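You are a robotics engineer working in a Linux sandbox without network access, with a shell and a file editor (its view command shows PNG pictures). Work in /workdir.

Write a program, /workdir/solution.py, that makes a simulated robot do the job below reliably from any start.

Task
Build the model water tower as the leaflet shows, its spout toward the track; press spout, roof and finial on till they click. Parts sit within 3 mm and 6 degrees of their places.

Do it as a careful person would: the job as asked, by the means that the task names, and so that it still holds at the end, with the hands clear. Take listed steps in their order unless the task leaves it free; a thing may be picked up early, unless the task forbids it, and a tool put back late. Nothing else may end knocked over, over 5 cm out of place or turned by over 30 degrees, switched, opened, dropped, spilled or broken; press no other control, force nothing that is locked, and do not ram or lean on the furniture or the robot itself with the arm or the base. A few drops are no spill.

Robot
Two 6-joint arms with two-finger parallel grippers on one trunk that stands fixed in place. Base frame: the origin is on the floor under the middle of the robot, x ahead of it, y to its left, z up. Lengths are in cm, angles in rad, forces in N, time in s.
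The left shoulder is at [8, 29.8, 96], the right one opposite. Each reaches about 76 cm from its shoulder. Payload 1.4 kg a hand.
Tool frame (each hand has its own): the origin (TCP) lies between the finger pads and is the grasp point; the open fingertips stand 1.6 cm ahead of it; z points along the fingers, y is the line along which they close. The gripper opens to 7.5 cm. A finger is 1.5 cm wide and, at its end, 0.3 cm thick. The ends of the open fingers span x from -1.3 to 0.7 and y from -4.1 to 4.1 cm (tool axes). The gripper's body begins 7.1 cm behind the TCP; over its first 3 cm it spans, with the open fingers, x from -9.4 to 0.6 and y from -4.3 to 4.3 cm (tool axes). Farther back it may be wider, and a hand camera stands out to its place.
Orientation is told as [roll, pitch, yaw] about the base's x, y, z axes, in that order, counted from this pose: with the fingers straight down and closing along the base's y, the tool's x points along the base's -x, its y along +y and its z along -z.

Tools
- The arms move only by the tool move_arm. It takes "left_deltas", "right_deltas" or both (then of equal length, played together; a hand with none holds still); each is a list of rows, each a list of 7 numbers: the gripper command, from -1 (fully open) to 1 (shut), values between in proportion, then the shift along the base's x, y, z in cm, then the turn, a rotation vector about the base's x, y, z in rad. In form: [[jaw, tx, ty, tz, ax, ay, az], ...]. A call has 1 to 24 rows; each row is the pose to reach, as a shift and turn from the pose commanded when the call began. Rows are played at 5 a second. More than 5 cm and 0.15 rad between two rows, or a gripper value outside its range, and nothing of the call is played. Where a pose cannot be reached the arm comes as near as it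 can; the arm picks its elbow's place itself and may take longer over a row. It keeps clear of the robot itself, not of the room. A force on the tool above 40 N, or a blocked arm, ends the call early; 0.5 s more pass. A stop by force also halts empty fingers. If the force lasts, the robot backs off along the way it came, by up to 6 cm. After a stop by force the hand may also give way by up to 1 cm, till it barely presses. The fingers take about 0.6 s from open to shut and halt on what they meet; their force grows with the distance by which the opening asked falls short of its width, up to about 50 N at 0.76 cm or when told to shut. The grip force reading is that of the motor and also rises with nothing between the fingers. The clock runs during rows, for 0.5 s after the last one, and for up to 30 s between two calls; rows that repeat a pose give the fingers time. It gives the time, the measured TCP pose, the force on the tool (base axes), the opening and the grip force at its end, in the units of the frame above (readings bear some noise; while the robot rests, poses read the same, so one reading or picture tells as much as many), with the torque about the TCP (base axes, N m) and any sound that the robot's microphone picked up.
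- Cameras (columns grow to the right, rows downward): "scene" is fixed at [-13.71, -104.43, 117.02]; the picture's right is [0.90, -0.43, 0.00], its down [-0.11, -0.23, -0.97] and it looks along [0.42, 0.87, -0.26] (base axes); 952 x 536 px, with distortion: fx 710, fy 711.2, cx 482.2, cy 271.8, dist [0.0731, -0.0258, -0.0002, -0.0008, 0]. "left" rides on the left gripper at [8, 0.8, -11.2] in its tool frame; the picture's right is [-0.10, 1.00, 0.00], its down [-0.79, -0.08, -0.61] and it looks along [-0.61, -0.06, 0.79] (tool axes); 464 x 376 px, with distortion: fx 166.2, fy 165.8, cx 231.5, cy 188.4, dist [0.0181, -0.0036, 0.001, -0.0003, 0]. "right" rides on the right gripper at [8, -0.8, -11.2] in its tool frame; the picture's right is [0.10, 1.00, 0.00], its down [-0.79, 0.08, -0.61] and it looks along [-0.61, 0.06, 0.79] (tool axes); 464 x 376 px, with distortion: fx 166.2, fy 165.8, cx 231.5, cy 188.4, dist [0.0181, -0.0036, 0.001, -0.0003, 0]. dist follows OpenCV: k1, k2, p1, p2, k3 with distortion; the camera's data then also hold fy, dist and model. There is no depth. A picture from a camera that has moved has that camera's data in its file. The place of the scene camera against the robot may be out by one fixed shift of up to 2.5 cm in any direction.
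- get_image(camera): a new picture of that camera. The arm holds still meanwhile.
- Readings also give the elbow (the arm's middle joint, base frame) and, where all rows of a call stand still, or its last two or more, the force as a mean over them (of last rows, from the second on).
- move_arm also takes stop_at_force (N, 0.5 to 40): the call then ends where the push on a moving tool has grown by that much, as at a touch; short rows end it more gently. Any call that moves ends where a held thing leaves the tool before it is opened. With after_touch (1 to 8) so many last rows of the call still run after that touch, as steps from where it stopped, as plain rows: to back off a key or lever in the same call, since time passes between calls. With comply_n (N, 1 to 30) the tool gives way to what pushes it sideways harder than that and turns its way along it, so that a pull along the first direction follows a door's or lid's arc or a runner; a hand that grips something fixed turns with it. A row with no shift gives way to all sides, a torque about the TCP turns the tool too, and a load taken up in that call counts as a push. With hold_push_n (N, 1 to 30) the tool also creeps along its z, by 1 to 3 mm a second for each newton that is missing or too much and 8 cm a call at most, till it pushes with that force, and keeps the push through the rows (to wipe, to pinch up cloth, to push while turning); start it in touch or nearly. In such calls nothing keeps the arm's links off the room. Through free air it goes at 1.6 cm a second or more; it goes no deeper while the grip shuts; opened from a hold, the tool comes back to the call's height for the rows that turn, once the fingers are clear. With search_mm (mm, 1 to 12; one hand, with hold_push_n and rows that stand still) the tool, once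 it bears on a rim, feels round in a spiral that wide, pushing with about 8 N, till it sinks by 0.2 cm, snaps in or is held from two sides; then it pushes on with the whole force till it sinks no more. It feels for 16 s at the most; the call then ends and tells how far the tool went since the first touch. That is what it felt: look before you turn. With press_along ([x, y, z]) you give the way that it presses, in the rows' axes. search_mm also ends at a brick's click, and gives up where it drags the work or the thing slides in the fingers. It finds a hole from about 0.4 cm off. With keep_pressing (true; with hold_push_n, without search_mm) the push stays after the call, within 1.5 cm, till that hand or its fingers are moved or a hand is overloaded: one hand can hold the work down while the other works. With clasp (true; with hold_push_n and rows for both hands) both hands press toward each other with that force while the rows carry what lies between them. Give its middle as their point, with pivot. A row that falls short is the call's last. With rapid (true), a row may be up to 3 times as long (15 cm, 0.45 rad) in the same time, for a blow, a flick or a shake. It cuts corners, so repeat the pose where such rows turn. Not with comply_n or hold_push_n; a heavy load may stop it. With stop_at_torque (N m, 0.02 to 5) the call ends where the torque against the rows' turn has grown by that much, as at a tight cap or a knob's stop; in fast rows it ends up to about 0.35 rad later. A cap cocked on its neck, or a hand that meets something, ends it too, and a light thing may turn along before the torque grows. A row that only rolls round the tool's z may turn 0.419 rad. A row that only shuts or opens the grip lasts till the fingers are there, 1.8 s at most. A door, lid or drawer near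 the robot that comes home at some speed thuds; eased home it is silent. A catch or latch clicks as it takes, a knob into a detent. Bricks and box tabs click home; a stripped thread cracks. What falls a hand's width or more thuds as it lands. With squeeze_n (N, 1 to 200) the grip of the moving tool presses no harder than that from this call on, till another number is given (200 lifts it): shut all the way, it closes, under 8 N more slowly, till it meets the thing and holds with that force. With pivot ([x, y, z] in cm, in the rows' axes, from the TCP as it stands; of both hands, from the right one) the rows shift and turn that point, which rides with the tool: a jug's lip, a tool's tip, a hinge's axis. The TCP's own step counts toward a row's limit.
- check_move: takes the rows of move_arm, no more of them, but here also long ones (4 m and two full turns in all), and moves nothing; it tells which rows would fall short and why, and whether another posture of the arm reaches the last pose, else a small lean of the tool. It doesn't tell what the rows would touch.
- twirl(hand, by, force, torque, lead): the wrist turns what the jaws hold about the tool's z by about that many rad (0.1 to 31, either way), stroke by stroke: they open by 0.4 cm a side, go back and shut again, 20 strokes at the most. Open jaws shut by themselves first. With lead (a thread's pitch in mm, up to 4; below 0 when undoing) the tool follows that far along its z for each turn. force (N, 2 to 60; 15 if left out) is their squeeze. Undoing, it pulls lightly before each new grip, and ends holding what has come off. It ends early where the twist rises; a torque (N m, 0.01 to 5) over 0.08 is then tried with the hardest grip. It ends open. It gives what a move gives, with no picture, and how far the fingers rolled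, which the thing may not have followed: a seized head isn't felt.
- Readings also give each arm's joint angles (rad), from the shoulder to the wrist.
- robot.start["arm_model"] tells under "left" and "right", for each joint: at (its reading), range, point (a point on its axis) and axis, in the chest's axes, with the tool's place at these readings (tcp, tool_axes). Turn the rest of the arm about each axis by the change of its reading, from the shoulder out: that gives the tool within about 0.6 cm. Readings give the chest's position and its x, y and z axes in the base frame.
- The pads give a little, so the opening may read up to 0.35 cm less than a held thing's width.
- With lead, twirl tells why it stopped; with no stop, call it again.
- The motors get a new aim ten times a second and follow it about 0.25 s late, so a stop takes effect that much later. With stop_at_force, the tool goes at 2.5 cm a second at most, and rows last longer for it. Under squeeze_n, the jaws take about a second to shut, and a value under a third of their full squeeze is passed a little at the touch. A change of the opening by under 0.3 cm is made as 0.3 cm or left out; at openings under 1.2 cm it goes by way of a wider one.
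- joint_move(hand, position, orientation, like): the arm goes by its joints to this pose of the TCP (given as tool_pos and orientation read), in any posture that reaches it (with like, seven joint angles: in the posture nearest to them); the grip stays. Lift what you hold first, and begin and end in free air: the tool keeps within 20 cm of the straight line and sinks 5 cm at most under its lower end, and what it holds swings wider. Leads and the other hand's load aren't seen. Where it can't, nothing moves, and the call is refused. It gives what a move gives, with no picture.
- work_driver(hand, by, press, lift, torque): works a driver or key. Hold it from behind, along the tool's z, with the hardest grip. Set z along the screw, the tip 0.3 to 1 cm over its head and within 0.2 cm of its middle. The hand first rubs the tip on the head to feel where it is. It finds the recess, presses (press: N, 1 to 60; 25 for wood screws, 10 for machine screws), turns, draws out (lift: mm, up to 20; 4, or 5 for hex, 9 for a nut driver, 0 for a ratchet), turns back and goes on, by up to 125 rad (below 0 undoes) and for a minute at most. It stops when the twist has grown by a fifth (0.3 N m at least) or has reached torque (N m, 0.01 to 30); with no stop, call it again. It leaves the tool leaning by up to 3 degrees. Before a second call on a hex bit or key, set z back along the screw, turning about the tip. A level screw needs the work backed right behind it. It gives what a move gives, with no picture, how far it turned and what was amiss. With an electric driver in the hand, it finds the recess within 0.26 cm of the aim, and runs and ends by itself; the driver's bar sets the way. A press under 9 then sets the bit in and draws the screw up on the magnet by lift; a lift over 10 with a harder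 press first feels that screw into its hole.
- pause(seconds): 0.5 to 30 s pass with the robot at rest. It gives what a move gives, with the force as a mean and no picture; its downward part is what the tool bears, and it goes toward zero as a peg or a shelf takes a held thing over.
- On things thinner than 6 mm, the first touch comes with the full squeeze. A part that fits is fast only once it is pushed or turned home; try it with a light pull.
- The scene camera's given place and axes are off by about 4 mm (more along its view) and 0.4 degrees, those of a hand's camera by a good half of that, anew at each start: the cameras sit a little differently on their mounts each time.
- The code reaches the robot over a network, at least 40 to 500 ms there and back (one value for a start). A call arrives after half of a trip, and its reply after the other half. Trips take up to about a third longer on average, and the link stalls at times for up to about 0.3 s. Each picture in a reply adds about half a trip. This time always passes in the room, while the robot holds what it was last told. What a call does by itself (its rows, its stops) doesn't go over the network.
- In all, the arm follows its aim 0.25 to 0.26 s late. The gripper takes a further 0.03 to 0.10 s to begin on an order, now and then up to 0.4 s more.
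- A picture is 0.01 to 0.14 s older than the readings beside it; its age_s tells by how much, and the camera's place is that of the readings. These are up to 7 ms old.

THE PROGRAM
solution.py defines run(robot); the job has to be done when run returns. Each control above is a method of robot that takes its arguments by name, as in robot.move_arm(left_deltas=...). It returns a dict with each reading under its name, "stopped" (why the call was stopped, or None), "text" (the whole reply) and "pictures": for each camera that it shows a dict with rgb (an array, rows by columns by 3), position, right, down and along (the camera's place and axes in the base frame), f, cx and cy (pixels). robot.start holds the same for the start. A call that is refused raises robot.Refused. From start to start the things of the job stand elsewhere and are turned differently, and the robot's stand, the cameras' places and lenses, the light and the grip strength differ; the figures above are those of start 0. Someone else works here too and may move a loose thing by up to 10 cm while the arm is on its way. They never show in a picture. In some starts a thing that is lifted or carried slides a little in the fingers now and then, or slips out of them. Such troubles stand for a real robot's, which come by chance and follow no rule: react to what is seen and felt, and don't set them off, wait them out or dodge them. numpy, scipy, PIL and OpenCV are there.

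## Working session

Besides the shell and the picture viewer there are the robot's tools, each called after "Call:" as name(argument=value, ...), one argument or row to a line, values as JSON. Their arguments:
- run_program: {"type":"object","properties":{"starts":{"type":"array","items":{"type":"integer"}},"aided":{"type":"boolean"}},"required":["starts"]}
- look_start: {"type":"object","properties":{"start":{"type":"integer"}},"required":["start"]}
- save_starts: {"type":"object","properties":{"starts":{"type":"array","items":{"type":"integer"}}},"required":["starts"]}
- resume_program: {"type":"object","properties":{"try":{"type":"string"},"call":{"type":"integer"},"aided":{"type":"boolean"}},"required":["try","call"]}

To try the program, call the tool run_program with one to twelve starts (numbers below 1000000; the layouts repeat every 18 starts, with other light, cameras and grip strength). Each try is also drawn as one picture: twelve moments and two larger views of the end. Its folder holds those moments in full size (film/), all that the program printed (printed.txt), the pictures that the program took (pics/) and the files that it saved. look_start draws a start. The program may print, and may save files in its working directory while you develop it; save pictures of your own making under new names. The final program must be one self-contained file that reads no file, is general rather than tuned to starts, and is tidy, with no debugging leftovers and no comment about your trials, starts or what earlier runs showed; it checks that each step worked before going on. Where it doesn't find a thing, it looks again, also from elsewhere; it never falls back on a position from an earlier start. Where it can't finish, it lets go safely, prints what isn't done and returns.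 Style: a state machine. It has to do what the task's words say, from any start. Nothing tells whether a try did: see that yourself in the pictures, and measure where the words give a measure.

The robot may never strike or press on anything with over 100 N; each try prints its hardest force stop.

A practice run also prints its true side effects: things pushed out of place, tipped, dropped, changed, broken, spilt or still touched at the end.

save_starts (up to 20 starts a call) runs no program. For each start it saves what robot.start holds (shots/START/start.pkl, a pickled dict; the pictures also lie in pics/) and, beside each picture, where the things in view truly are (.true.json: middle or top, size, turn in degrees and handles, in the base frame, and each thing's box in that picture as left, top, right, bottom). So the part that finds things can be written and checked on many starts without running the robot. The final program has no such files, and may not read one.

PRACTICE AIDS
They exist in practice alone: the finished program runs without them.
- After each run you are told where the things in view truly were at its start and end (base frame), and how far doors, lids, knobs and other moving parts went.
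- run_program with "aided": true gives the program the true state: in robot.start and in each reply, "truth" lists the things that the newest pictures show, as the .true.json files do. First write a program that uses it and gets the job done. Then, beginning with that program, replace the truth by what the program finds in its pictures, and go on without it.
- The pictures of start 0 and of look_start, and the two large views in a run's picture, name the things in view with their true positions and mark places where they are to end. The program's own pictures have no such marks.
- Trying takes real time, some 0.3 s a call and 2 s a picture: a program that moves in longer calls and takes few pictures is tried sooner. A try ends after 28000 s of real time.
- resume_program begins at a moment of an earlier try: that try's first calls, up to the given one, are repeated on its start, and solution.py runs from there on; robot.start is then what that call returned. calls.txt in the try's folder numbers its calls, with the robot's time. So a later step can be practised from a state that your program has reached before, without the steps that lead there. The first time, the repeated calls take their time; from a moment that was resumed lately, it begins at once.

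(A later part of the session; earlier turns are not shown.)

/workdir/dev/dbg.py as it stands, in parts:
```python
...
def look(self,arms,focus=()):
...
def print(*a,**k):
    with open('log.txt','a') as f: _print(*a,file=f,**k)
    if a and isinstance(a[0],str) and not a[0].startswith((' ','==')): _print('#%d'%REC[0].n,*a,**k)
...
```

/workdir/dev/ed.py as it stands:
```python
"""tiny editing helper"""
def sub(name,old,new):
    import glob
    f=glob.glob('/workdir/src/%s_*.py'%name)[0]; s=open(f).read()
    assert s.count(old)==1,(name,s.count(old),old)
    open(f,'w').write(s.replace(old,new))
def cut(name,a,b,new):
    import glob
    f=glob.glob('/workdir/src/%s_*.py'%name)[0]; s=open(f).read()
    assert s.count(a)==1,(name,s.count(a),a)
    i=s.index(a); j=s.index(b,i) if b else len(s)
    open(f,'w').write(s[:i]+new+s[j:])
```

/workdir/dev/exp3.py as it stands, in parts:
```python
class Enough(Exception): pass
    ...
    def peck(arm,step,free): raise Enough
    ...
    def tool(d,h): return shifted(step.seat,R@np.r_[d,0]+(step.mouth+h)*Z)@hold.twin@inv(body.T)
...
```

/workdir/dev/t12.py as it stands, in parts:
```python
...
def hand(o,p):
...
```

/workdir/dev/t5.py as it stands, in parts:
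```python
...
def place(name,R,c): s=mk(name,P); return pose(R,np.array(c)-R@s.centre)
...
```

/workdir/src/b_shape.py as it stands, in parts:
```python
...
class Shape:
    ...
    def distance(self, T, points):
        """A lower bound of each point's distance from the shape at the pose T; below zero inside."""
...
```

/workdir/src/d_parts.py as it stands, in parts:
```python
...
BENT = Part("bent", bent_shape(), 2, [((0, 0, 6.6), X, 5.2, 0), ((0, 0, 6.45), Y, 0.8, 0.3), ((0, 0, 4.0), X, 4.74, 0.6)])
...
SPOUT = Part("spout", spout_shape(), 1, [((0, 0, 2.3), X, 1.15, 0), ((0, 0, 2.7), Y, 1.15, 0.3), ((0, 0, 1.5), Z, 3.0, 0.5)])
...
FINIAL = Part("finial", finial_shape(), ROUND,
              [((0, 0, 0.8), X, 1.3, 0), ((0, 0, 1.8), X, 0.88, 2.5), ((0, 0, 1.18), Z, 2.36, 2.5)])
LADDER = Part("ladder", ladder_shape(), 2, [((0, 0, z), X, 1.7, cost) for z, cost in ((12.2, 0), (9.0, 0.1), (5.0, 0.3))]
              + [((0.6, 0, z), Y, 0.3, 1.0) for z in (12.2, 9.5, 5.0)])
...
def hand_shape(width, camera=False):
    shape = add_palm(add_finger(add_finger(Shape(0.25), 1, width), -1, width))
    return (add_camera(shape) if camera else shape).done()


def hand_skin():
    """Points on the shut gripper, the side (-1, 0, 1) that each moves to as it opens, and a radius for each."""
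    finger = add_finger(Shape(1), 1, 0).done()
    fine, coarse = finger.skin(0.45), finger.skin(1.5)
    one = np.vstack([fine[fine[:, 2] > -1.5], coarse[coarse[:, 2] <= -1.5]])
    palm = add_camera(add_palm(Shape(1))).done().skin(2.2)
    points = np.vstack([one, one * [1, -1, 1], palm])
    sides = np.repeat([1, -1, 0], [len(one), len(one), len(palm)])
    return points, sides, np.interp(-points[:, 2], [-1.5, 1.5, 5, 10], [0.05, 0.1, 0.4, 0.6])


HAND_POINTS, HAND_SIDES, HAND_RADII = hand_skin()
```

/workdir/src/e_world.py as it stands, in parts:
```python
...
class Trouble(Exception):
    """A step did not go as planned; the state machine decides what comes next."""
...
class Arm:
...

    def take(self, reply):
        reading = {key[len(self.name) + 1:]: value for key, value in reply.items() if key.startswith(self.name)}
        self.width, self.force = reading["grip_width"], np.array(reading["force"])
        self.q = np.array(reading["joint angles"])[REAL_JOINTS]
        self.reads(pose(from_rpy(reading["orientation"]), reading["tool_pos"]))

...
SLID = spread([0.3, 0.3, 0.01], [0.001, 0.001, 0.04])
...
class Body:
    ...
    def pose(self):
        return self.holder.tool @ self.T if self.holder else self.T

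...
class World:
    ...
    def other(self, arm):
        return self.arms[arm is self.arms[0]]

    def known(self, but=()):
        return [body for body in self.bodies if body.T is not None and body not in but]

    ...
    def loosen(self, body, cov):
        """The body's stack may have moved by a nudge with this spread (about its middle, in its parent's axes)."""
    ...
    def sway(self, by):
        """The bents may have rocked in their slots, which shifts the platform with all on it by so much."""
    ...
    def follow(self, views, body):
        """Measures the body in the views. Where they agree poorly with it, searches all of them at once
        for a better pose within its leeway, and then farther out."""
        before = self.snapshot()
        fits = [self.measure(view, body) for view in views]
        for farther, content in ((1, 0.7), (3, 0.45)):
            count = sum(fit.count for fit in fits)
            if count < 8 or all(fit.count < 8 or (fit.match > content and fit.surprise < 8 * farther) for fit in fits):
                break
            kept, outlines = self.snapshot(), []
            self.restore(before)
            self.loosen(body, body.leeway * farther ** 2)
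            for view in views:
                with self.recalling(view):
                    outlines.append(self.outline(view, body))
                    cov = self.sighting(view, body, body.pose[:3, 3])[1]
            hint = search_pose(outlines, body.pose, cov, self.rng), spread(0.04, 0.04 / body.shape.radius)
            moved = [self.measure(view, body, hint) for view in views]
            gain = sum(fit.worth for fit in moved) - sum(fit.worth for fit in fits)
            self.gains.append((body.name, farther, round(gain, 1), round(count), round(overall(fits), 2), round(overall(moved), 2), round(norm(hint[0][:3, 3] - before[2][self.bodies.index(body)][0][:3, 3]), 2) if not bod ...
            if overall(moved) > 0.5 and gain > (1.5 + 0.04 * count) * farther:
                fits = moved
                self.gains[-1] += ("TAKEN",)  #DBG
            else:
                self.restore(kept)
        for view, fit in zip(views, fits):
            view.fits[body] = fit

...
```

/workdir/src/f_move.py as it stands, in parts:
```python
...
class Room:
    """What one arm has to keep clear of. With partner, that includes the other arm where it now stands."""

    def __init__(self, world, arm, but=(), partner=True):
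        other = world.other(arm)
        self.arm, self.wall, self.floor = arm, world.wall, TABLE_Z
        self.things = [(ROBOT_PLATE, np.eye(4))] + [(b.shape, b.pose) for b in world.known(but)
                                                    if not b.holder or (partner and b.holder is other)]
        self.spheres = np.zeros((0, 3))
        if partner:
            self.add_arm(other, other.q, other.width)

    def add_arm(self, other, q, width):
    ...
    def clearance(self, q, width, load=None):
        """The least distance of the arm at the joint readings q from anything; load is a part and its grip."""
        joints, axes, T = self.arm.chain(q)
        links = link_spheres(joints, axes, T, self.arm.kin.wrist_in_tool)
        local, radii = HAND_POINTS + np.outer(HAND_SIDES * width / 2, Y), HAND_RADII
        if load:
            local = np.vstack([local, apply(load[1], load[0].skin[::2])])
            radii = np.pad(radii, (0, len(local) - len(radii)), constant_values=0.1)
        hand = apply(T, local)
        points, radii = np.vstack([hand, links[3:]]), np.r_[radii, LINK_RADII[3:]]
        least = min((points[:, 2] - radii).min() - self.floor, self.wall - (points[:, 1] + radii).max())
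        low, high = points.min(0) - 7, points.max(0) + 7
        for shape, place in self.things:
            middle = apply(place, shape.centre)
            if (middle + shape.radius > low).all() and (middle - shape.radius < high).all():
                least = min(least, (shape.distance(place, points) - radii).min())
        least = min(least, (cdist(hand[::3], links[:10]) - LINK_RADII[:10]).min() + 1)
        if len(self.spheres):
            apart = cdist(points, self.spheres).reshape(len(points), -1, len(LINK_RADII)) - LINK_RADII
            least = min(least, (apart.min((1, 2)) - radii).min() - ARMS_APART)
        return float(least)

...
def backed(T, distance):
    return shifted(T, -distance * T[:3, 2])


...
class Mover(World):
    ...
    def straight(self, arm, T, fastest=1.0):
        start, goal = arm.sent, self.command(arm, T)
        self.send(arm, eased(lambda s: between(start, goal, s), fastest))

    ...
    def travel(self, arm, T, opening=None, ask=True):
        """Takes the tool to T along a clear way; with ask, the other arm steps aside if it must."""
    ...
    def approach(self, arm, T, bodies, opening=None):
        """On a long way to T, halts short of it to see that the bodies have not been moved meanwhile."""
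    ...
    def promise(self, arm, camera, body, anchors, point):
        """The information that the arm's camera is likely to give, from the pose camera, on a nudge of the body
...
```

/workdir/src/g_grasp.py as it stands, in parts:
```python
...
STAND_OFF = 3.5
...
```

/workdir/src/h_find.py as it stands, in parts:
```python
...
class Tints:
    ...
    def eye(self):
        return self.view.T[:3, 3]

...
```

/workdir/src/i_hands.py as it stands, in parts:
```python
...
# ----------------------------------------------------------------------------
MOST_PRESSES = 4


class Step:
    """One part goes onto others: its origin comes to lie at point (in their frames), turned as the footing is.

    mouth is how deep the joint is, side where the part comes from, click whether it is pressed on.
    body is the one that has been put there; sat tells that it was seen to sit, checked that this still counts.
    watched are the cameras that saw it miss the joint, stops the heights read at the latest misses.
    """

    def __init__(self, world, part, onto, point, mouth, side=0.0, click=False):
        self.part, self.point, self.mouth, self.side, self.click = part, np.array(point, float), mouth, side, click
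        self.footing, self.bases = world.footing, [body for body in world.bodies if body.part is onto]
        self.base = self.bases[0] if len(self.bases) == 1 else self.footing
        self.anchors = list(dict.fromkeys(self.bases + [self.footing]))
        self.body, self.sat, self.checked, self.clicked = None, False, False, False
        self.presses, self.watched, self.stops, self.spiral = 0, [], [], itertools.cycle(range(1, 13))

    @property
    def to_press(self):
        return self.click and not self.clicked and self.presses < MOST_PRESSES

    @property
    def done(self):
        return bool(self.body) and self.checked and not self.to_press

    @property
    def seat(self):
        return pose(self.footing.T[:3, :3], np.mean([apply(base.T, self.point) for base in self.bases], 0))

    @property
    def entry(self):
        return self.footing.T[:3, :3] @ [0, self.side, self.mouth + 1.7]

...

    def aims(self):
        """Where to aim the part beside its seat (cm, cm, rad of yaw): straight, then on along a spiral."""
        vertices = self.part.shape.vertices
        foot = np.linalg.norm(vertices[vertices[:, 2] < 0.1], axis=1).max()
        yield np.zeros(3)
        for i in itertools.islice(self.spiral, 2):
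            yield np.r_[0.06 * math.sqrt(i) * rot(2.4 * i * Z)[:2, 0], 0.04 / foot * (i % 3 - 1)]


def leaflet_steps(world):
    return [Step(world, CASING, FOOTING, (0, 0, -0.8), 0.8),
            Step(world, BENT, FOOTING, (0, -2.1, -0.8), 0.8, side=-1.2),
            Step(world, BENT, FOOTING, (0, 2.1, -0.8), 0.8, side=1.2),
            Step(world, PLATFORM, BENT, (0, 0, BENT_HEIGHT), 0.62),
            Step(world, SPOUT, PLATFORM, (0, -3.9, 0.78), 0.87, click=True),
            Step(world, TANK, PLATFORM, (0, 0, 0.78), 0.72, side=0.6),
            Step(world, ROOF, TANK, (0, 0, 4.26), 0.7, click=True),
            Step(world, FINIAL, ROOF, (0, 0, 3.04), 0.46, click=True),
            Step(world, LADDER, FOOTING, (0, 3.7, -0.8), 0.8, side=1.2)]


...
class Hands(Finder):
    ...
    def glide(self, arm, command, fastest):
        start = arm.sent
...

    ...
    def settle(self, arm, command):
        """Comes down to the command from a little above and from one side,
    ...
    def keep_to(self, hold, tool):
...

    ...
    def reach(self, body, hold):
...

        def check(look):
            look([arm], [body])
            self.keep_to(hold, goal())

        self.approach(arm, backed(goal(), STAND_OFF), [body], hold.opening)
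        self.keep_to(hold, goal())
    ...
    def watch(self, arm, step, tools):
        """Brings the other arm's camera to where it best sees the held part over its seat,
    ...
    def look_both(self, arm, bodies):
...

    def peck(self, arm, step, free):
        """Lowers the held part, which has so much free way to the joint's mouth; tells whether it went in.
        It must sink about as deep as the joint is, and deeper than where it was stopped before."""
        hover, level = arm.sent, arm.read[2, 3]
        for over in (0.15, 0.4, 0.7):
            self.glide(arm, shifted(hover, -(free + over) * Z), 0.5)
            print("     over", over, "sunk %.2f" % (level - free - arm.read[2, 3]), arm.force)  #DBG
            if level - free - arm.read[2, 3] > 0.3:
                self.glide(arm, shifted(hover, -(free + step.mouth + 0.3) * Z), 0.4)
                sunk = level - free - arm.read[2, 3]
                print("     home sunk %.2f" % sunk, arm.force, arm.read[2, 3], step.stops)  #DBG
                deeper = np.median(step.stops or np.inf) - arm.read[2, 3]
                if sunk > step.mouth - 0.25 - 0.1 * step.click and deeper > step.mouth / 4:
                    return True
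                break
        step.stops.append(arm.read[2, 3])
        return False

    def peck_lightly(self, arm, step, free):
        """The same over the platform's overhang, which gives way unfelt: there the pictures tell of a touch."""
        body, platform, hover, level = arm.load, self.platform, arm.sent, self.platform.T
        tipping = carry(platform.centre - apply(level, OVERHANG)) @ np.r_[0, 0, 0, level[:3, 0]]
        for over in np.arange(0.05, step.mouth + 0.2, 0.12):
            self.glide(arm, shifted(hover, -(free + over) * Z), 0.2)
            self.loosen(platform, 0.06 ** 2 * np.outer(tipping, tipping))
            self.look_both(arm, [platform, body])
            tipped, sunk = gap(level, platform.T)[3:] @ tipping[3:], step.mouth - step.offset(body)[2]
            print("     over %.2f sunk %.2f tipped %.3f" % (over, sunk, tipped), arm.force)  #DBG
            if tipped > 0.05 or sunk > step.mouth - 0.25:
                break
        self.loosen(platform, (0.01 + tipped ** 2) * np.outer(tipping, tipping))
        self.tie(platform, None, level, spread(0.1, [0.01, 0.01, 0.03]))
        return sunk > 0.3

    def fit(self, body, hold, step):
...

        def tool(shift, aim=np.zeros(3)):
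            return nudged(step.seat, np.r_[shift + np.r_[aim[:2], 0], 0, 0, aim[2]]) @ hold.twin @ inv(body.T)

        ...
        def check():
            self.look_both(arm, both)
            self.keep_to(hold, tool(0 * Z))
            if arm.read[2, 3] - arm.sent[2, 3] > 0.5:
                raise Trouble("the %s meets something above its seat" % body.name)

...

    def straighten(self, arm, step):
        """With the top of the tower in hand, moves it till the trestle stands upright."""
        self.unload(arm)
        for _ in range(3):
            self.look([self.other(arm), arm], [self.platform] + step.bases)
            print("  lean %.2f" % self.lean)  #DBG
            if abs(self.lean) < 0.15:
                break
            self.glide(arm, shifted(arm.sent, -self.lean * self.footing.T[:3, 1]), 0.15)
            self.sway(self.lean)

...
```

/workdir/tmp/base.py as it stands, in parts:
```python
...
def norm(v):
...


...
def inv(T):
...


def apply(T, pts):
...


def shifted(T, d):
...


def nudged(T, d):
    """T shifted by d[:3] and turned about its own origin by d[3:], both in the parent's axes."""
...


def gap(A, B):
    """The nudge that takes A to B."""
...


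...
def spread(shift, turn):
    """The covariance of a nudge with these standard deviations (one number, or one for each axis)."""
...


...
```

View /workdir/m.png

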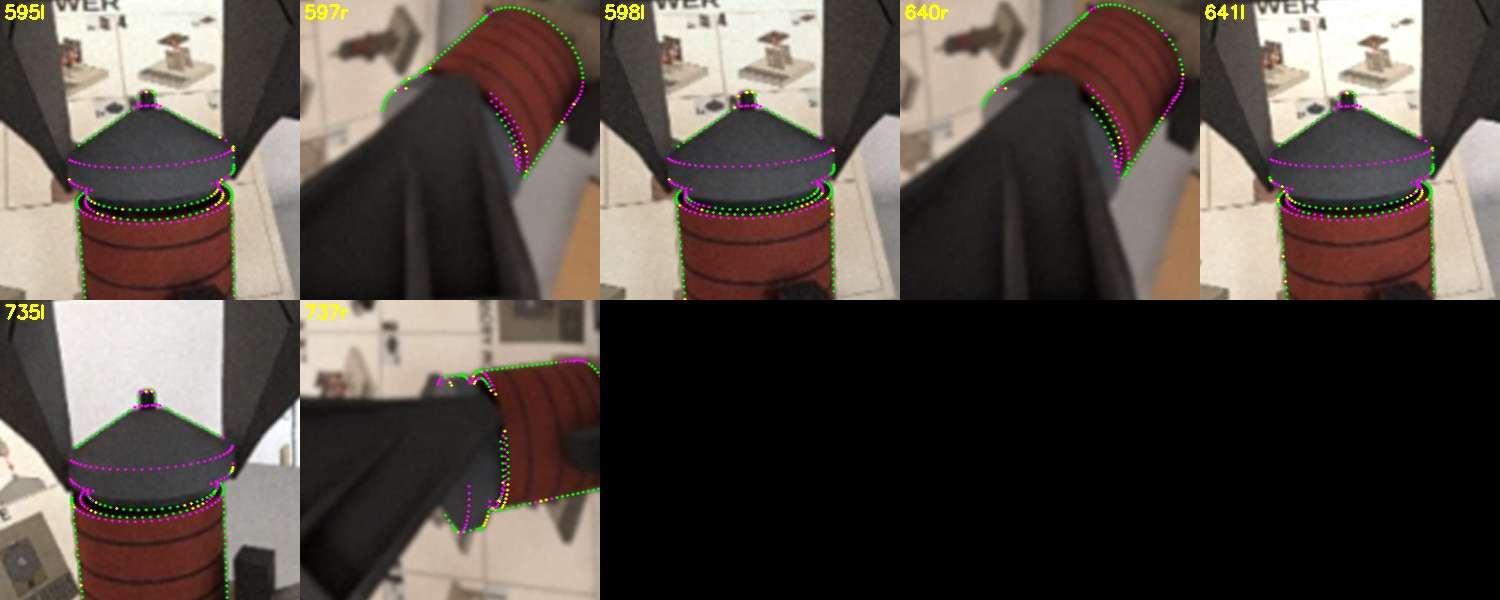

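```bash
cd /workdir/dev; python - <<'EOF'
from ed import *
# search
sub('i','''    watched are the cameras that saw it miss the joint, stops the heights read at the latest misses.
''','''    misses are the offsets from the seat at which it missed the joint, watched the cameras that saw that,
    stops the heights read at the latest of them.
''')
sub('i','''self.presses, self.watched, self.stops, self.spiral = 0, [], [], itertools.cycle(range(1, 13))''','''self.presses, self.misses, self.watched, self.stops = 0, [], [], []''')
cut('i','''    def aims(self):''','''def leaflet_steps''','''    def chances(self, aims, doubt):
        """How likely the part is to go in at these offsets from the seat. The pictures place the joint with
        about the covariance doubt, but now and then much worse; the older a miss, the less it tells."""
        def near(offsets):
            return np.exp(-0.5 * cdist(np.reshape(offsets, (-1, 2)), AIMS, "sqeuclidean") / CAPTURE ** 2)

        odds = (2 + (AIMS @ np.linalg.inv(doubt) * AIMS).sum(1)) ** -1.7
        weights = 0.97 ** np.arange(len(self.misses), 0, -1)
        return near(aims) @ (odds * (1 - weights[:, None] * near(self.misses)).prod(0))


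''')
sub('i','''MOST_PRESSES = 4
''','''MOST_PRESSES = 4
CAPTURE = 0.085  # about how far off a part still finds its joint
AIMS = np.mgrid[-15:16, -15:16].reshape(2, -1).T * 0.04
''')
cut('i','''    def peck(self, arm, step, free):''','''    def peck_lightly''','''    def peck(self, arm, step, free):
        """Lowers the held part, which has so much free way to the joint's mouth; tells whether it went in.
        It must sink deeper than where it was stopped before: about as deep as the joint is, or else visibly."""
        body, hover, level = arm.load, arm.sent, arm.read[2, 3] - free
        for over in (0.15, 0.4, 0.7):
            self.glide(arm, shifted(hover, -(free + over) * Z), 0.5)
            print("     over", over, "sunk %.2f" % (level - arm.read[2, 3]), arm.force)  #DBG
            if level - arm.read[2, 3] > 0.3:
                self.glide(arm, shifted(hover, -(free + step.mouth + 0.3) * Z), 0.4)
                print("     home sunk %.2f" % (level - arm.read[2, 3]), arm.force, arm.read[2, 3], step.stops)  #DBG
                if np.median(step.stops or np.inf) - arm.read[2, 3] > step.mouth / 4:
                    if level - arm.read[2, 3] > step.mouth - 0.25 - 0.1 * step.click:
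                        return True
                    self.loosen(body, spread(0.1, 0.02))
                    self.look_both(arm, step.bases + [body])
                    print("     seen sunk %.2f" % (step.mouth - step.offset(body)[2]))  #DBG
                    if step.offset(body)[2] < 0.58 * step.mouth:
                        return True
                break
        step.stops.append(arm.read[2, 3])
        return False

''')
cut('i','''        def tool(shift, aim=np.zeros(3)):''','''    def straighten(''','''        def tool(shift=0 * Z):
            return shifted(step.seat, shift) @ hold.twin @ inv(body.T)

        def above(height, aim=(0, 0)):
            return tool(np.append(aim, step.mouth + height))

        def check():
            self.look_both(arm, both)
            self.keep_to(hold, tool())
            if arm.read[2, 3] - arm.sent[2, 3] > 0.5:
                raise Trouble("the %s meets something above its seat" % body.name)

        def hover(command, last):
            """From the command that was meant for the aim last, gets the part just over a promising place.
            Gives the corrected command and its aim."""
            info = sum(self.promise(each, each.camera, body, step.anchors, body.pose[:3, 3]) for each in self.arms)
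            doubt = np.linalg.inv(info + np.linalg.inv(spread(0.2, 0.05)))[:2, :2] + 0.04 ** 2 * np.eye(2)
            chances = step.chances(AIMS, doubt)
            aim = AIMS[chances.argmax()]
            command = shifted(command, np.append(aim - last, 0))
            for _ in range(5):
                self.settle(arm, command)
                check()
                command = nudged(command, 0.6 * gap(arm.tool, above(0.25, aim)))
                print("  hover", aim, step.offset(body))  #DBG
                if step.chances(step.offset(body)[:2], doubt)[0] > 0.7 * chances.max():
                    break
            return command, aim

        self.sway(0.1)
        self.approach(arm, tool(step.entry), both)
        self.travel(arm, tool(step.entry))
        peck, step.stops = self.peck_lightly if step.part is SPOUT else self.peck, []
        for _ in range(3):
            self.watch(arm, step, [above(0.3), backed(tool(), STAND_OFF)])
            if norm(gap(arm.tool, tool(step.entry))[:3]) > 3:
                self.travel(arm, tool(step.entry))
            check()
            self.straight(arm, above(0.9))
            check()
            self.settle(arm, nudged(arm.sent, gap(arm.tool, above(0.45))))
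            check()
            command, aim = nudged(arm.sent, gap(arm.tool, above(0.25))), np.zeros(2)
            for _ in range(4):
                command, aim = hover(command, aim)
                offset = step.offset(body)
                went_in = peck(arm, step, offset[2] - step.mouth)
                self.loosen(body, spread(0.02, 0.006))
                self.loosen(self.footing, SLID / 100)
                self.sway(0.15)
                if went_in or step.clicked:
                    return
                step.misses.append(offset[:2])
            step.watched = step.watched[-1:] + [(self.other(arm), self.other(arm).camera)]
            self.straight(arm, above(1.2))
            self.loosen(body, spread(0.06, 0.02))
        raise Trouble("the %s does not go in" % body.name)

''')
# blocked reach
sub('i','''        def check(look):
            look([arm], [body])
''','''        def check(look):
            if arm.blocked:
                raise Trouble("something is in the way of the %s hand" % arm.name)
            look([arm], [body])
''')
sub('i','''            if arm.read[2, 3] - arm.sent[2, 3] > 0.5:
                raise Trouble("the %s meets''','''            if arm.blocked:
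                raise Trouble("the %s meets''')
sub('e','''    def take(self, reply):''','''    @property
    def blocked(self):
        """Whether the tool is held off its command in a way that its own weight does not explain."""
        miss = gap(self.sent, self.read)
        print("      miss", miss) if norm(miss[:3]) > 0.35 or norm(miss[3:]) > 0.02 else 0  #DBG
        return miss[2] > 0.5 or norm(miss[:2]) > 0.7 or norm(miss[3:]) > 0.05

    def take(self, reply):''')
# jumps of held bodies
sub('e','''gain > (1.5 + 0.04 * count) * farther:''','''gain > (1.5 + 0.04 * count) * (farther + 0.5 * bool(body.holder)):''')
# reverse clearance
sub('d','''    return points, sides, np.interp(-points[:, 2], [-1.5, 1.5, 5, 10], [0.05, 0.1, 0.4, 0.6])


HAND_POINTS, HAND_SIDES, HAND_RADII = hand_skin()''','''    return points, sides


def allowance(points):
    """How much room to leave around points of the gripper: the more, the farther they are from the fingertips."""
    return np.interp(-points[:, 2], [-1.5, 1.5, 5, 10], [0.05, 0.1, 0.4, 0.6])


HAND_POINTS, HAND_SIDES = hand_skin()
HAND_RADII = allowance(HAND_POINTS)''')
sub('d','''    """Points on the shut gripper, the side (-1, 0, 1) that each moves to as it opens, and a radius for each."""''','''    """Points on the shut gripper, and the side (-1, 0, 1) that each moves to as it opens."""''')
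sub('f','''        self.spheres = np.zeros((0, 3))
''','''        self.spheres = np.zeros((0, 3))
        self.spikes = np.vstack([self.spheres] + [apply(b.T, b.part.skin) for b in world.known(but)
                                                  if b.part in (BENT, LADDER, SPOUT, FINIAL) and not b.holder])
''')
sub('f','''        least = min(least, (cdist(hand[::3], links[:10])''','''        spikes = apply(inv(T), self.spikes)
        spikes = spikes[(np.abs(spikes - [0, 0, -9]) < [13, 9, 6]).all(1)]
        if len(spikes):
            least = min(least, (hand_shape(round(width, 1), True).distance(np.eye(4), spikes) - 0.8 * allowance(spikes)).min())
        least = min(least, (cdist(hand[::3], links[:10])''')
sub('f','''    """What one arm has to keep clear of. With partner, that includes the other arm where it now stands."""''','''    """What one arm has to keep clear of. With partner, that includes the other arm where it now stands.
    spikes are points on the slender parts, which could pass between the points of the gripper's body."""''')
EOF
sed -i "s/def _step_state(s): return .*/def _step_state(s): return dict(s.__dict__)/" dbg.py; cat u8.py u7.py u3.py
```

```text
"""python u8.py PART n... : offline plan for one part"""
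from u3 import *
name=sys.argv[1]
for n in map(int,sys.argv[2:]):
    w=load(n); used=[]
    for st in w.steps:
        home(w)
        b=next(b for b in w.parts if b.part is st.part and b not in used); used.append(b); t=time.process_time()
        if name in b.name:
            if not b.base: w.rest(b)
            p=S.Plan(w,b,S.grips_of(b.part)); h=p.to_seat(st.seat,st.entry); t=time.process_time()-t
            d=lambda x:'%s%s w%.1f L%.0f @%s'%(x.arm.name[0],'XYZ'[int(abs(x.grip[:3,1]).argmax())],x.width,degrees(S.angle(x.tool[:3,2],-S.Z)),x.tool[:2,3].round().astype(int))
            print(n,'%.1f %.0fs'%(p.cost,t),'up',b.T[2,:3].round(1),' | '.join(d(x) for x in h or []),flush=True)
            break
        w.put(b,st.seat,S.spread(.1,.01)); b.base=st.base
from u3 import *
globals().update({k:v for k,v in S.__dict__.items() if k not in ('print','__name__','run')})
def ck(name,n): return S.Up(open(rundir(name)+'/ck%04d.pkl'%n,'rb')).load()[0]
def why(room,q,width,load=None):
    arm=room.arm; joints,axes,T=arm.chain(q); links=link_spheres(joints,axes,T,arm.kin.wrist_in_tool)
    hand=apply(T,HAND_POINTS+np.outer(HAND_SIDES*width/2,Y)); pts=np.vstack([hand,links[3:]]); rad=np.r_[HAND_RADII,LINK_RADII[3:]]
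    r=[('table',(pts[:,2]-rad).min()-72),('wall',room.wall-(pts[:,1]+rad).max()),('self',(cdist(hand[::3],links[:10])-LINK_RADII[:10]).min()+1)]
    for i,(s,P) in enumerate(room.things):
        d=s.distance(P,pts)-rad; r.append(('%s@%s'%(np.round(s.high-s.low,1),np.round(apply(inv(T),pts[d.argmin()]),1)),d.min()))
    if len(room.spheres):
        ap=cdist(pts,room.spheres)-LINK_RADII-rad[:,None]-.5; r.append(('sph%d@%s'%(ap.min(0).argmin(),np.round(apply(inv(T),pts[ap.min(1).argmin()]),1)),ap.min()))
    return [(n,round(float(d),2)) for n,d in sorted(r,key=lambda x:x[1])[:2]]
"""offline planning on the surveyed layouts"""
from replay import *
import time
from numpy import degrees
def load(n): return S.Up(open('/workdir/tmp/sv%d.pkl'%n,'rb')).load()
def stand(w,arm,T,width):
    arm.reads(arm.kin.forward(arm.joints(T,-1))); arm.width=width
def home(w):
    for a in w.arms: stand(w,a,S.pose(S.HAND_DOWN,[29,31*a.side,100]),7.5)
S.print=lambda *a,**k:None
if __name__=='__main__':
  for n in map(int,sys.argv[1:]):
    w=load(n); out=[]; used=[]
    for st in w.steps:
        home(w)
        b=next(b for b in w.parts if b.part is st.part and b not in used); used.append(b); t=time.process_time()
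        if b.T is None: out.append(b.name+' LOST'); w.put(b,st.seat,S.spread(.1,.01)); b.base=st.base; continue
        if b.part is S.CASING and b.T[2,2]<-.5: w.reframe(b,S.pose(S.rot(np.pi*S.X),6.9*S.Z))
        if not b.base: w.rest(b)
        p=S.Plan(w,b,S.grips_of(b.part)); h=p.to_seat(st.seat,st.entry); t=time.process_time()-t
        s='%s:%s %.1f'%(b.name[-6:-2],'NONE' if h is None else ''.join(x.arm.name[0] for x in h[::2]),p.cost)+(' %.0fs'%t if t>8 else '')
        w.put(b,st.seat,S.spread(.1,.01)); b.base=st.base
        if h:
            hold=h[-1]; s+=' L%.0f'%degrees(S.angle(hold.tool[:3,2],-S.Z))
            arm=hold.arm; T=S.shifted(hold.tool,(st.mouth+.3)*S.Z); stand(w,arm,T,hold.width); w.put(b,S.inv(hold.twin@hold.grip),S.spread(.1,.01),arm)
            got=[]; w.travel=lambda a,T,o=None: got.append((a,T)); t=time.process_time()
            w.watch(arm,st,[T,S.backed(hold.tool,3.5)]); eye=(got[0][1]@got[0][0].mount)[:3,3]-st.seat[:3,3]
            s+=' w%.0f/%.0f'%(S.norm(eye),time.process_time()-t)
            w.put(b,st.seat,S.spread(.1,.01)); b.base=st.base
            if st.click:
                if hold.tool[2,2]>-0.8 or b.part is S.SPOUT:
                    g=S.Plan(w,b,S.press_grips(b.part),0*S.Z).in_place(); hold=g and g[0]
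                    s+=' P'+('NONE' if not g else hold.arm.name[0]+'%.0f'%degrees(S.angle(hold.tool[:3,2],-S.Z)))
        out.append(s)
    print(n,' | '.join(out),flush=True)
```

```bash
cd /workdir && python dev/build.py && python -c "import solution" && wc -l src/* solution.py && ls runs | tail -20
```

```text
      0 src/__pycache__
    192 src/a_geom.py
    179 src/b_shape.py
    258 src/c_view.py
    206 src/d_parts.py
    414 src/e_world.py
    299 src/f_move.py
    244 src/g_grasp.py
    323 src/h_find.py
      7 src/head.txt
    361 src/i_hands.py
    318 src/k_job.py
   2923 solution.py
   5724 totalwc: src/__pycache__: Is a directory
```

```bash
cd /workdir && cat src/i_hands.py
```

```text
from h_find import *

# ----------------------------------------------------------------------------
# The leaflet's steps
# ----------------------------------------------------------------------------
MOST_PRESSES = 4
CAPTURE = 0.085  # about how far off a part still finds its joint
AIMS = np.mgrid[-15:16, -15:16].reshape(2, -1).T * 0.04


class Step:
    """One part goes onto others: its origin comes to lie at point (in their frames), turned as the footing is.

    mouth is how deep the joint is, side where the part comes from, click whether it is pressed on.
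    body is the one that has been put there; sat tells that it was seen to sit, checked that this still counts.
    misses are the offsets from the seat at which it missed the joint, watched the cameras that saw that,
    stops the heights read at the latest of them.
    """

    def __init__(self, world, part, onto, point, mouth, side=0.0, click=False):
        self.part, self.point, self.mouth, self.side, self.click = part, np.array(point, float), mouth, side, click
        self.footing, self.bases = world.footing, [body for body in world.bodies if body.part is onto]
        self.base = self.bases[0] if len(self.bases) == 1 else self.footing
        self.anchors = list(dict.fromkeys(self.bases + [self.footing]))
        self.body, self.sat, self.checked, self.clicked = None, False, False, False
        self.presses, self.misses, self.watched, self.stops = 0, [], [], []

    @property
    def to_press(self):
        return self.click and not self.clicked and self.presses < MOST_PRESSES

    @property
    def done(self):
        return bool(self.body) and self.checked and not self.to_press

    @property
    def seat(self):
        return pose(self.footing.T[:3, :3], np.mean([apply(base.T, self.point) for base in self.bases], 0))

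    @property
    def entry(self):
        return self.footing.T[:3, :3] @ [0, self.side, self.mouth + 1.7]

    def offset(self, body):
        """The nudge from the seat to the body, the part's symmetries apart."""
        off = min((gap(self.seat, body.pose @ twin) for twin in self.part.twins), key=lambda off: norm(off[3:]))
        return off * [1, 1, 1, 1, 1, not self.part.round]

    def sits(self, body):
        off, proud = self.offset(body), 0.15 * (self.click and not self.clicked)
        return norm(off[:2]) < 0.3 and -0.3 < off[2] < 0.25 + proud and norm(off[3:]) < 0.1 + proud

    def chances(self, aims, doubt):
        """How likely the part is to go in at these offsets from the seat. The pictures place the joint with
        about the covariance doubt, but now and then much worse; the older a miss, the less it tells."""
        def near(offsets):
            return np.exp(-0.5 * cdist(np.reshape(offsets, (-1, 2)), AIMS, "sqeuclidean") / CAPTURE ** 2)

        odds = (2 + (AIMS @ np.linalg.inv(doubt) * AIMS).sum(1)) ** -1.7
        weights = 0.97 ** np.arange(len(self.misses), 0, -1)
        return near(aims) @ (odds * (1 - weights[:, None] * near(self.misses)).prod(0))


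def leaflet_steps(world):
    return [Step(world, CASING, FOOTING, (0, 0, -0.8), 0.8),
            Step(world, BENT, FOOTING, (0, -2.1, -0.8), 0.8, side=-1.2),
            Step(world, BENT, FOOTING, (0, 2.1, -0.8), 0.8, side=1.2),
            Step(world, PLATFORM, BENT, (0, 0, BENT_HEIGHT), 0.62),
            Step(world, SPOUT, PLATFORM, (0, -3.9, 0.78), 0.87, click=True),
            Step(world, TANK, PLATFORM, (0, 0, 0.78), 0.72, side=0.6),
            Step(world, ROOF, TANK, (0, 0, 4.26), 0.7, click=True),
            Step(world, FINIAL, ROOF, (0, 0, 3.04), 0.46, click=True),
            Step(world, LADDER, FOOTING, (0, 3.7, -0.8), 0.8, side=1.2)]


# ----------------------------------------------------------------------------
# Taking a part, setting it down, fitting it and pressing it home
# ----------------------------------------------------------------------------
JOINT_STIFFNESS = np.array([300, 355, 320, 15, 15, 12]) * 100.0  # N cm / rad
CLICK_FORCE = 30.0
OVERHANG = np.array([0, -2.5, 0])  # on the edge about which the platform tips under a load on the spout's peg
LOW_RISES = (0.3, 0.55, 0.85)


class Hands(Finder):
    """The moves that touch things. step is the leaflet's step in hand."""

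    def __init__(self, robot):
        super().__init__(robot)
        self.steps, self.step = leaflet_steps(self), None

    def hear(self, arm, sound):
        """A snap tells that the nearest part that is to be pressed on has clicked home, a pop that it has come off."""
        steps = [step for step in self.steps
                 if step.click and step.clicked == (sound == "pop") and (step.body or step is self.step)]
        if steps:
            step = min(steps, key=lambda step: norm((step.seat - arm.tool)[:3, 3]))
            step.clicked, step.checked = sound == "snap", False

    def glide(self, arm, command, fastest):
        start = arm.sent
        self.send(arm, eased(lambda s: between(start, command, s), fastest) + [command])

    def steer(self, arm, T, fastest):
        """Moves the command by as much as the tool lacks of T."""
        self.glide(arm, nudged(arm.sent, gap(arm.tool, T)), fastest)

    def settle(self, arm, command):
        """Comes down to the command from a little above and from one side,
        which takes up the joints' play always the same way."""
        start, above = arm.sent, shifted(command, 0.25 * Z)
        aside = arm.kin.forward(arm.kin.inverse(above) + [0.007, 0, 0, 0, 0, 0])
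        rows = [shifted(start, (above[2, 3] - start[2, 3]) * s * Z) for s in (0.5, 1) if start[2, 3] < above[2, 3] - 0.4]
        rows += eased(lambda s: between(rows[-1] if rows else start, aside, s), 0.8)
        self.send(arm, rows + [aside, above, shifted(command, 0.1 * Z), command, command])

    def unload(self, arm):
        self.glide(arm, shifted(arm.sent, max(arm.read[2, 3] - arm.sent[2, 3], 0) * Z), 0.5)

    def withdraw(self, arm, opening, **options):
        self.set_jaws(arm, opening, **options)
        self.glide(arm, backed(arm.sent, STAND_OFF), 0.7)

    def keep_to(self, hold, tool):
        off = gap(hold.tool, tool)
        if norm(off[:3]) > 0.7 or norm(off[3:]) > 0.15:
            raise Outdated("the plan for the %s hand is out of date" % hold.arm.name)

    # -- taking and leaving
    def reach(self, body, hold):
        """Brings the open fingers to the hold, steering by the hand's pictures."""
        arm = hold.arm

        def goal():
            return body.pose @ hold.twin @ hold.grip

        def check(look):
            if arm.blocked:
                raise Trouble("something is in the way of the %s hand" % arm.name)
            look([arm], [body])
            self.keep_to(hold, goal())

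        self.approach(arm, backed(goal(), STAND_OFF), [body], hold.opening)
        self.keep_to(hold, goal())
        self.travel(arm, backed(goal(), STAND_OFF), hold.opening)
        check(self.expect)
        self.straight(arm, backed(goal(), 1.5))
        check(self.look)
        for _ in range(3):
            self.steer(arm, goal(), 0.6)
            check(self.look)
            print("  grasp error", gap(arm.tool, goal()))  #DBG
            if norm(gap(arm.tool, goal())[:3]) < 0.12:
                break

    def grasp(self, body, hold):
        arm = hold.arm
        self.reach(body, hold)
        held, asked = inv(arm.tool) @ body.pose, hold.grip[:3, 1]
        axes = [asked] if body.part.round else [sense * pinch[1] for pinch in body.part.pinches for sense in (1, -1)]
        closing = max(axes, key=asked.dot)
        twist, centred = angle(asked, closing), pose(turn_onto((held @ hold.twin)[:3, :3] @ closing, Y)) @ held
        centred[1, 3] -= apply(centred @ hold.twin, hold.grip[:3, 3])[1]
        self.set_jaws(arm, 0, squeeze_n=15)
        self.set_jaws(arm, 0, squeeze_n=200)
        print("  shut", arm.width, hold.width, arm.force)  #DBG
        if not -0.4 < arm.width - hold.width < 0.2 + twist or arm.width < 0.05:
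            self.withdraw(arm, max(hold.opening, arm.width + 0.6))
            self.loosen(body, body.leeway)
            raise Trouble("the fingers did not shut on the %s as they should" % body.name)
        self.put(body, centred, spread([0.12, 0.05, 0.12], [0.02, 0.04, 0.02 + twist / 2]), arm)

    def take(self, body, hold):
        self.grasp(body, hold)
        body.visited.append(hold.spot.T)
        self.glide(hold.arm, shifted(hold.arm.sent, hold.spot.entry), 0.5)
        self.look([hold.arm], [body])

    def release(self, body, hold):
        self.unload(hold.arm)
        self.let_go(body)
        self.loosen(body, spread(0.08, 0.03))
        self.withdraw(hold.arm, hold.opening)

    def set_down(self, body, hold):
        arm = hold.arm

        def tool(height):
            return shifted(hold.spot.T, height * Z) @ hold.twin @ inv(body.T)

        self.travel(arm, tool(2.5))
        self.look([arm], [body])
        self.keep_to(hold, tool(0))
        self.straight(arm, tool(0.6))
        self.look([arm], [body])
        self.settle(arm, nudged(arm.sent, gap(arm.tool, tool(0.25))))
        self.steer(arm, tool(-0.3), 0.15)
        print("  lowered", gap(arm.sent, arm.read)[:3], arm.force, gap(tool(0), arm.tool))  #DBG
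        self.release(body, hold)

    # -- fitting
    def watch(self, arm, step, tools):
        """Brings the other arm's camera to where it best sees the held part over its seat,
        clear of this arm's tool poses to come."""
        other, joints = self.other(arm), [arm.joints(T, -1) for T in tools]
        room = Room(self, other)
        for q in joints:
            room.add_arm(arm, q, min(arm.width + 1.5, OPEN))
        with self.supposing({arm: (joints[0], arm.width)}):
            cameras = [(arm, arm.camera)] + step.watched
            T = self.viewpoint(room, arm.load, step.anchors, step.seat[:3, 3] + step.mouth * Z, cameras, LOW_RISES)
        if T is None:
            self.park(other)
        else:
            self.travel(other, T, OPEN)

    def look_both(self, arm, bodies):
        return self.expect([self.other(arm), arm], bodies)

    def peck(self, arm, step, free):
        """Lowers the held part, which has so much free way to the joint's mouth; tells whether it went in.
        It must sink deeper than where it was stopped before: about as deep as the joint is, or else visibly."""
        body, hover, level = arm.load, arm.sent, arm.read[2, 3] - free
        for over in (0.15, 0.4, 0.7):
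            self.glide(arm, shifted(hover, -(free + over) * Z), 0.5)
            print("     over", over, "sunk %.2f" % (level - arm.read[2, 3]), arm.force)  #DBG
            if level - arm.read[2, 3] > 0.3:
                self.glide(arm, shifted(hover, -(free + step.mouth + 0.3) * Z), 0.4)
                print("     home sunk %.2f" % (level - arm.read[2, 3]), arm.force, arm.read[2, 3], step.stops)  #DBG
                if np.median(step.stops or np.inf) - arm.read[2, 3] > step.mouth / 4:
                    if level - arm.read[2, 3] > step.mouth - 0.25 - 0.1 * step.click:
                        return True
                    self.loosen(body, spread(0.1, 0.02))
                    self.look_both(arm, step.bases + [body])
                    print("     seen sunk %.2f" % (step.mouth - step.offset(body)[2]))  #DBG
                    if step.offset(body)[2] < 0.58 * step.mouth:
                        return True
                break
        step.stops.append(arm.read[2, 3])
        return False

    def peck_lightly(self, arm, step, free):
        """The same over the platform's overhang, which gives way unfelt: there the pictures tell of a touch."""
        body, platform, hover, level = arm.load, self.platform, arm.sent, self.platform.T
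        tipping = carry(platform.centre - apply(level, OVERHANG)) @ np.r_[0, 0, 0, level[:3, 0]]
        for over in np.arange(0.05, step.mouth + 0.2, 0.12):
            self.glide(arm, shifted(hover, -(free + over) * Z), 0.2)
            self.loosen(platform, 0.06 ** 2 * np.outer(tipping, tipping))
            self.look_both(arm, [platform, body])
            tipped, sunk = gap(level, platform.T)[3:] @ tipping[3:], step.mouth - step.offset(body)[2]
            print("     over %.2f sunk %.2f tipped %.3f" % (over, sunk, tipped), arm.force)  #DBG
            if tipped > 0.05 or sunk > step.mouth - 0.25:
                break
        self.loosen(platform, (0.01 + tipped ** 2) * np.outer(tipping, tipping))
        self.tie(platform, None, level, spread(0.1, [0.01, 0.01, 0.03]))
        return sunk > 0.3

    def fit(self, body, hold, step):
        """Brings the held body over its seat and puts it in."""
        arm, both = hold.arm, step.bases + [body]

        def tool(shift=0 * Z):
            return shifted(step.seat, shift) @ hold.twin @ inv(body.T)

        def above(height, aim=(0, 0)):
            return tool(np.append(aim, step.mouth + height))

        def check():
            self.look_both(arm, both)
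            self.keep_to(hold, tool())
            if arm.blocked:
                raise Trouble("the %s meets something above its seat" % body.name)

        def hover(command, last):
            """From the command that was meant for the aim last, gets the part just over a promising place.
            Gives the corrected command and its aim."""
            info = sum(self.promise(each, each.camera, body, step.anchors, body.pose[:3, 3]) for each in self.arms)
            doubt = np.linalg.inv(info + np.linalg.inv(spread(0.2, 0.05)))[:2, :2] + 0.04 ** 2 * np.eye(2)
            chances = step.chances(AIMS, doubt)
            aim = AIMS[chances.argmax()]
            command = shifted(command, np.append(aim - last, 0))
            for _ in range(5):
                self.settle(arm, command)
                check()
                command = nudged(command, 0.6 * gap(arm.tool, above(0.25, aim)))
                print("  hover", aim, step.offset(body))  #DBG
                if step.chances(step.offset(body)[:2], doubt)[0] > 0.7 * chances.max():
                    break
            return command, aim

        self.sway(0.1)
        self.approach(arm, tool(step.entry), both)
        self.travel(arm, tool(step.entry))
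        peck, step.stops = self.peck_lightly if step.part is SPOUT else self.peck, []
        for _ in range(3):
            self.watch(arm, step, [above(0.3), backed(tool(), STAND_OFF)])
            if norm(gap(arm.tool, tool(step.entry))[:3]) > 3:
                self.travel(arm, tool(step.entry))
            check()
            self.straight(arm, above(0.9))
            check()
            self.settle(arm, nudged(arm.sent, gap(arm.tool, above(0.45))))
            check()
            command, aim = nudged(arm.sent, gap(arm.tool, above(0.25))), np.zeros(2)
            for _ in range(4):
                command, aim = hover(command, aim)
                offset = step.offset(body)
                went_in = peck(arm, step, offset[2] - step.mouth)
                self.loosen(body, spread(0.02, 0.006))
                self.loosen(self.footing, SLID / 100)
                self.sway(0.15)
                if went_in or step.clicked:
                    return
                step.misses.append(offset[:2])
            step.watched = step.watched[-1:] + [(self.other(arm), self.other(arm).camera)]
            self.straight(arm, above(1.2))
            self.loosen(body, spread(0.06, 0.02))
        raise Trouble("the %s does not go in" % body.name)

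    def straighten(self, arm, step):
        """With the top of the tower in hand, moves it till the trestle stands upright."""
        self.unload(arm)
        for _ in range(3):
            self.look([self.other(arm), arm], [self.platform] + step.bases)
            print("  lean %.2f" % self.lean)  #DBG
            if abs(self.lean) < 0.15:
                break
            self.glide(arm, shifted(arm.sent, -self.lean * self.footing.T[:3, 1]), 0.15)
            self.sway(self.lean)

    # -- pressing
    def bear(self, arm, point):
        """Bears straight down at point, harder and harder, till a click is heard; then eases off the same way.
        Each joint is commanded as far beyond its place as it gives under that force."""
        start = arm.read

        def command(force):
            q = arm.kin.inverse(shifted(start, min(arm.read[2, 3] - start[2, 3], 0) * Z))
            points, axes, _ = arm.chain(q)
            return arm.kin.forward(q - force * np.cross(axes, point - points)[:, 2] / JOINT_STIFFNESS)

        commands = []
        for force in np.arange(4, CLICK_FORCE + 4, 4):
            commands.append(command(force))
            self.glide(arm, commands[-1], 0.4)
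            drift = gap(start, arm.read)
            print("     bear", arm.name, force, arm.force, drift)  #DBG
            if self.step.clicked or arm.force[2] > CLICK_FORCE or norm(drift[:2]) > 0.7 or drift[2] < -2:
                break
        self.send(arm, commands[::-1] + commands[:1])
        self.sway(0.2)

    def pinch_home(self, body, hold):
        """Shuts the fingers on the body and what it stands on, harder and harder, till a click is heard."""
        self.reach(body, hold)
        for squeeze in (12, 25, 45):
            if not self.step.clicked:
                self.set_jaws(hold.arm, 0, squeeze_n=squeeze)
                print("     pinch", squeeze, hold.arm.width, hold.arm.force)  #DBG
        self.withdraw(hold.arm, hold.opening, squeeze_n=200)
        self.sway(0.3)
```

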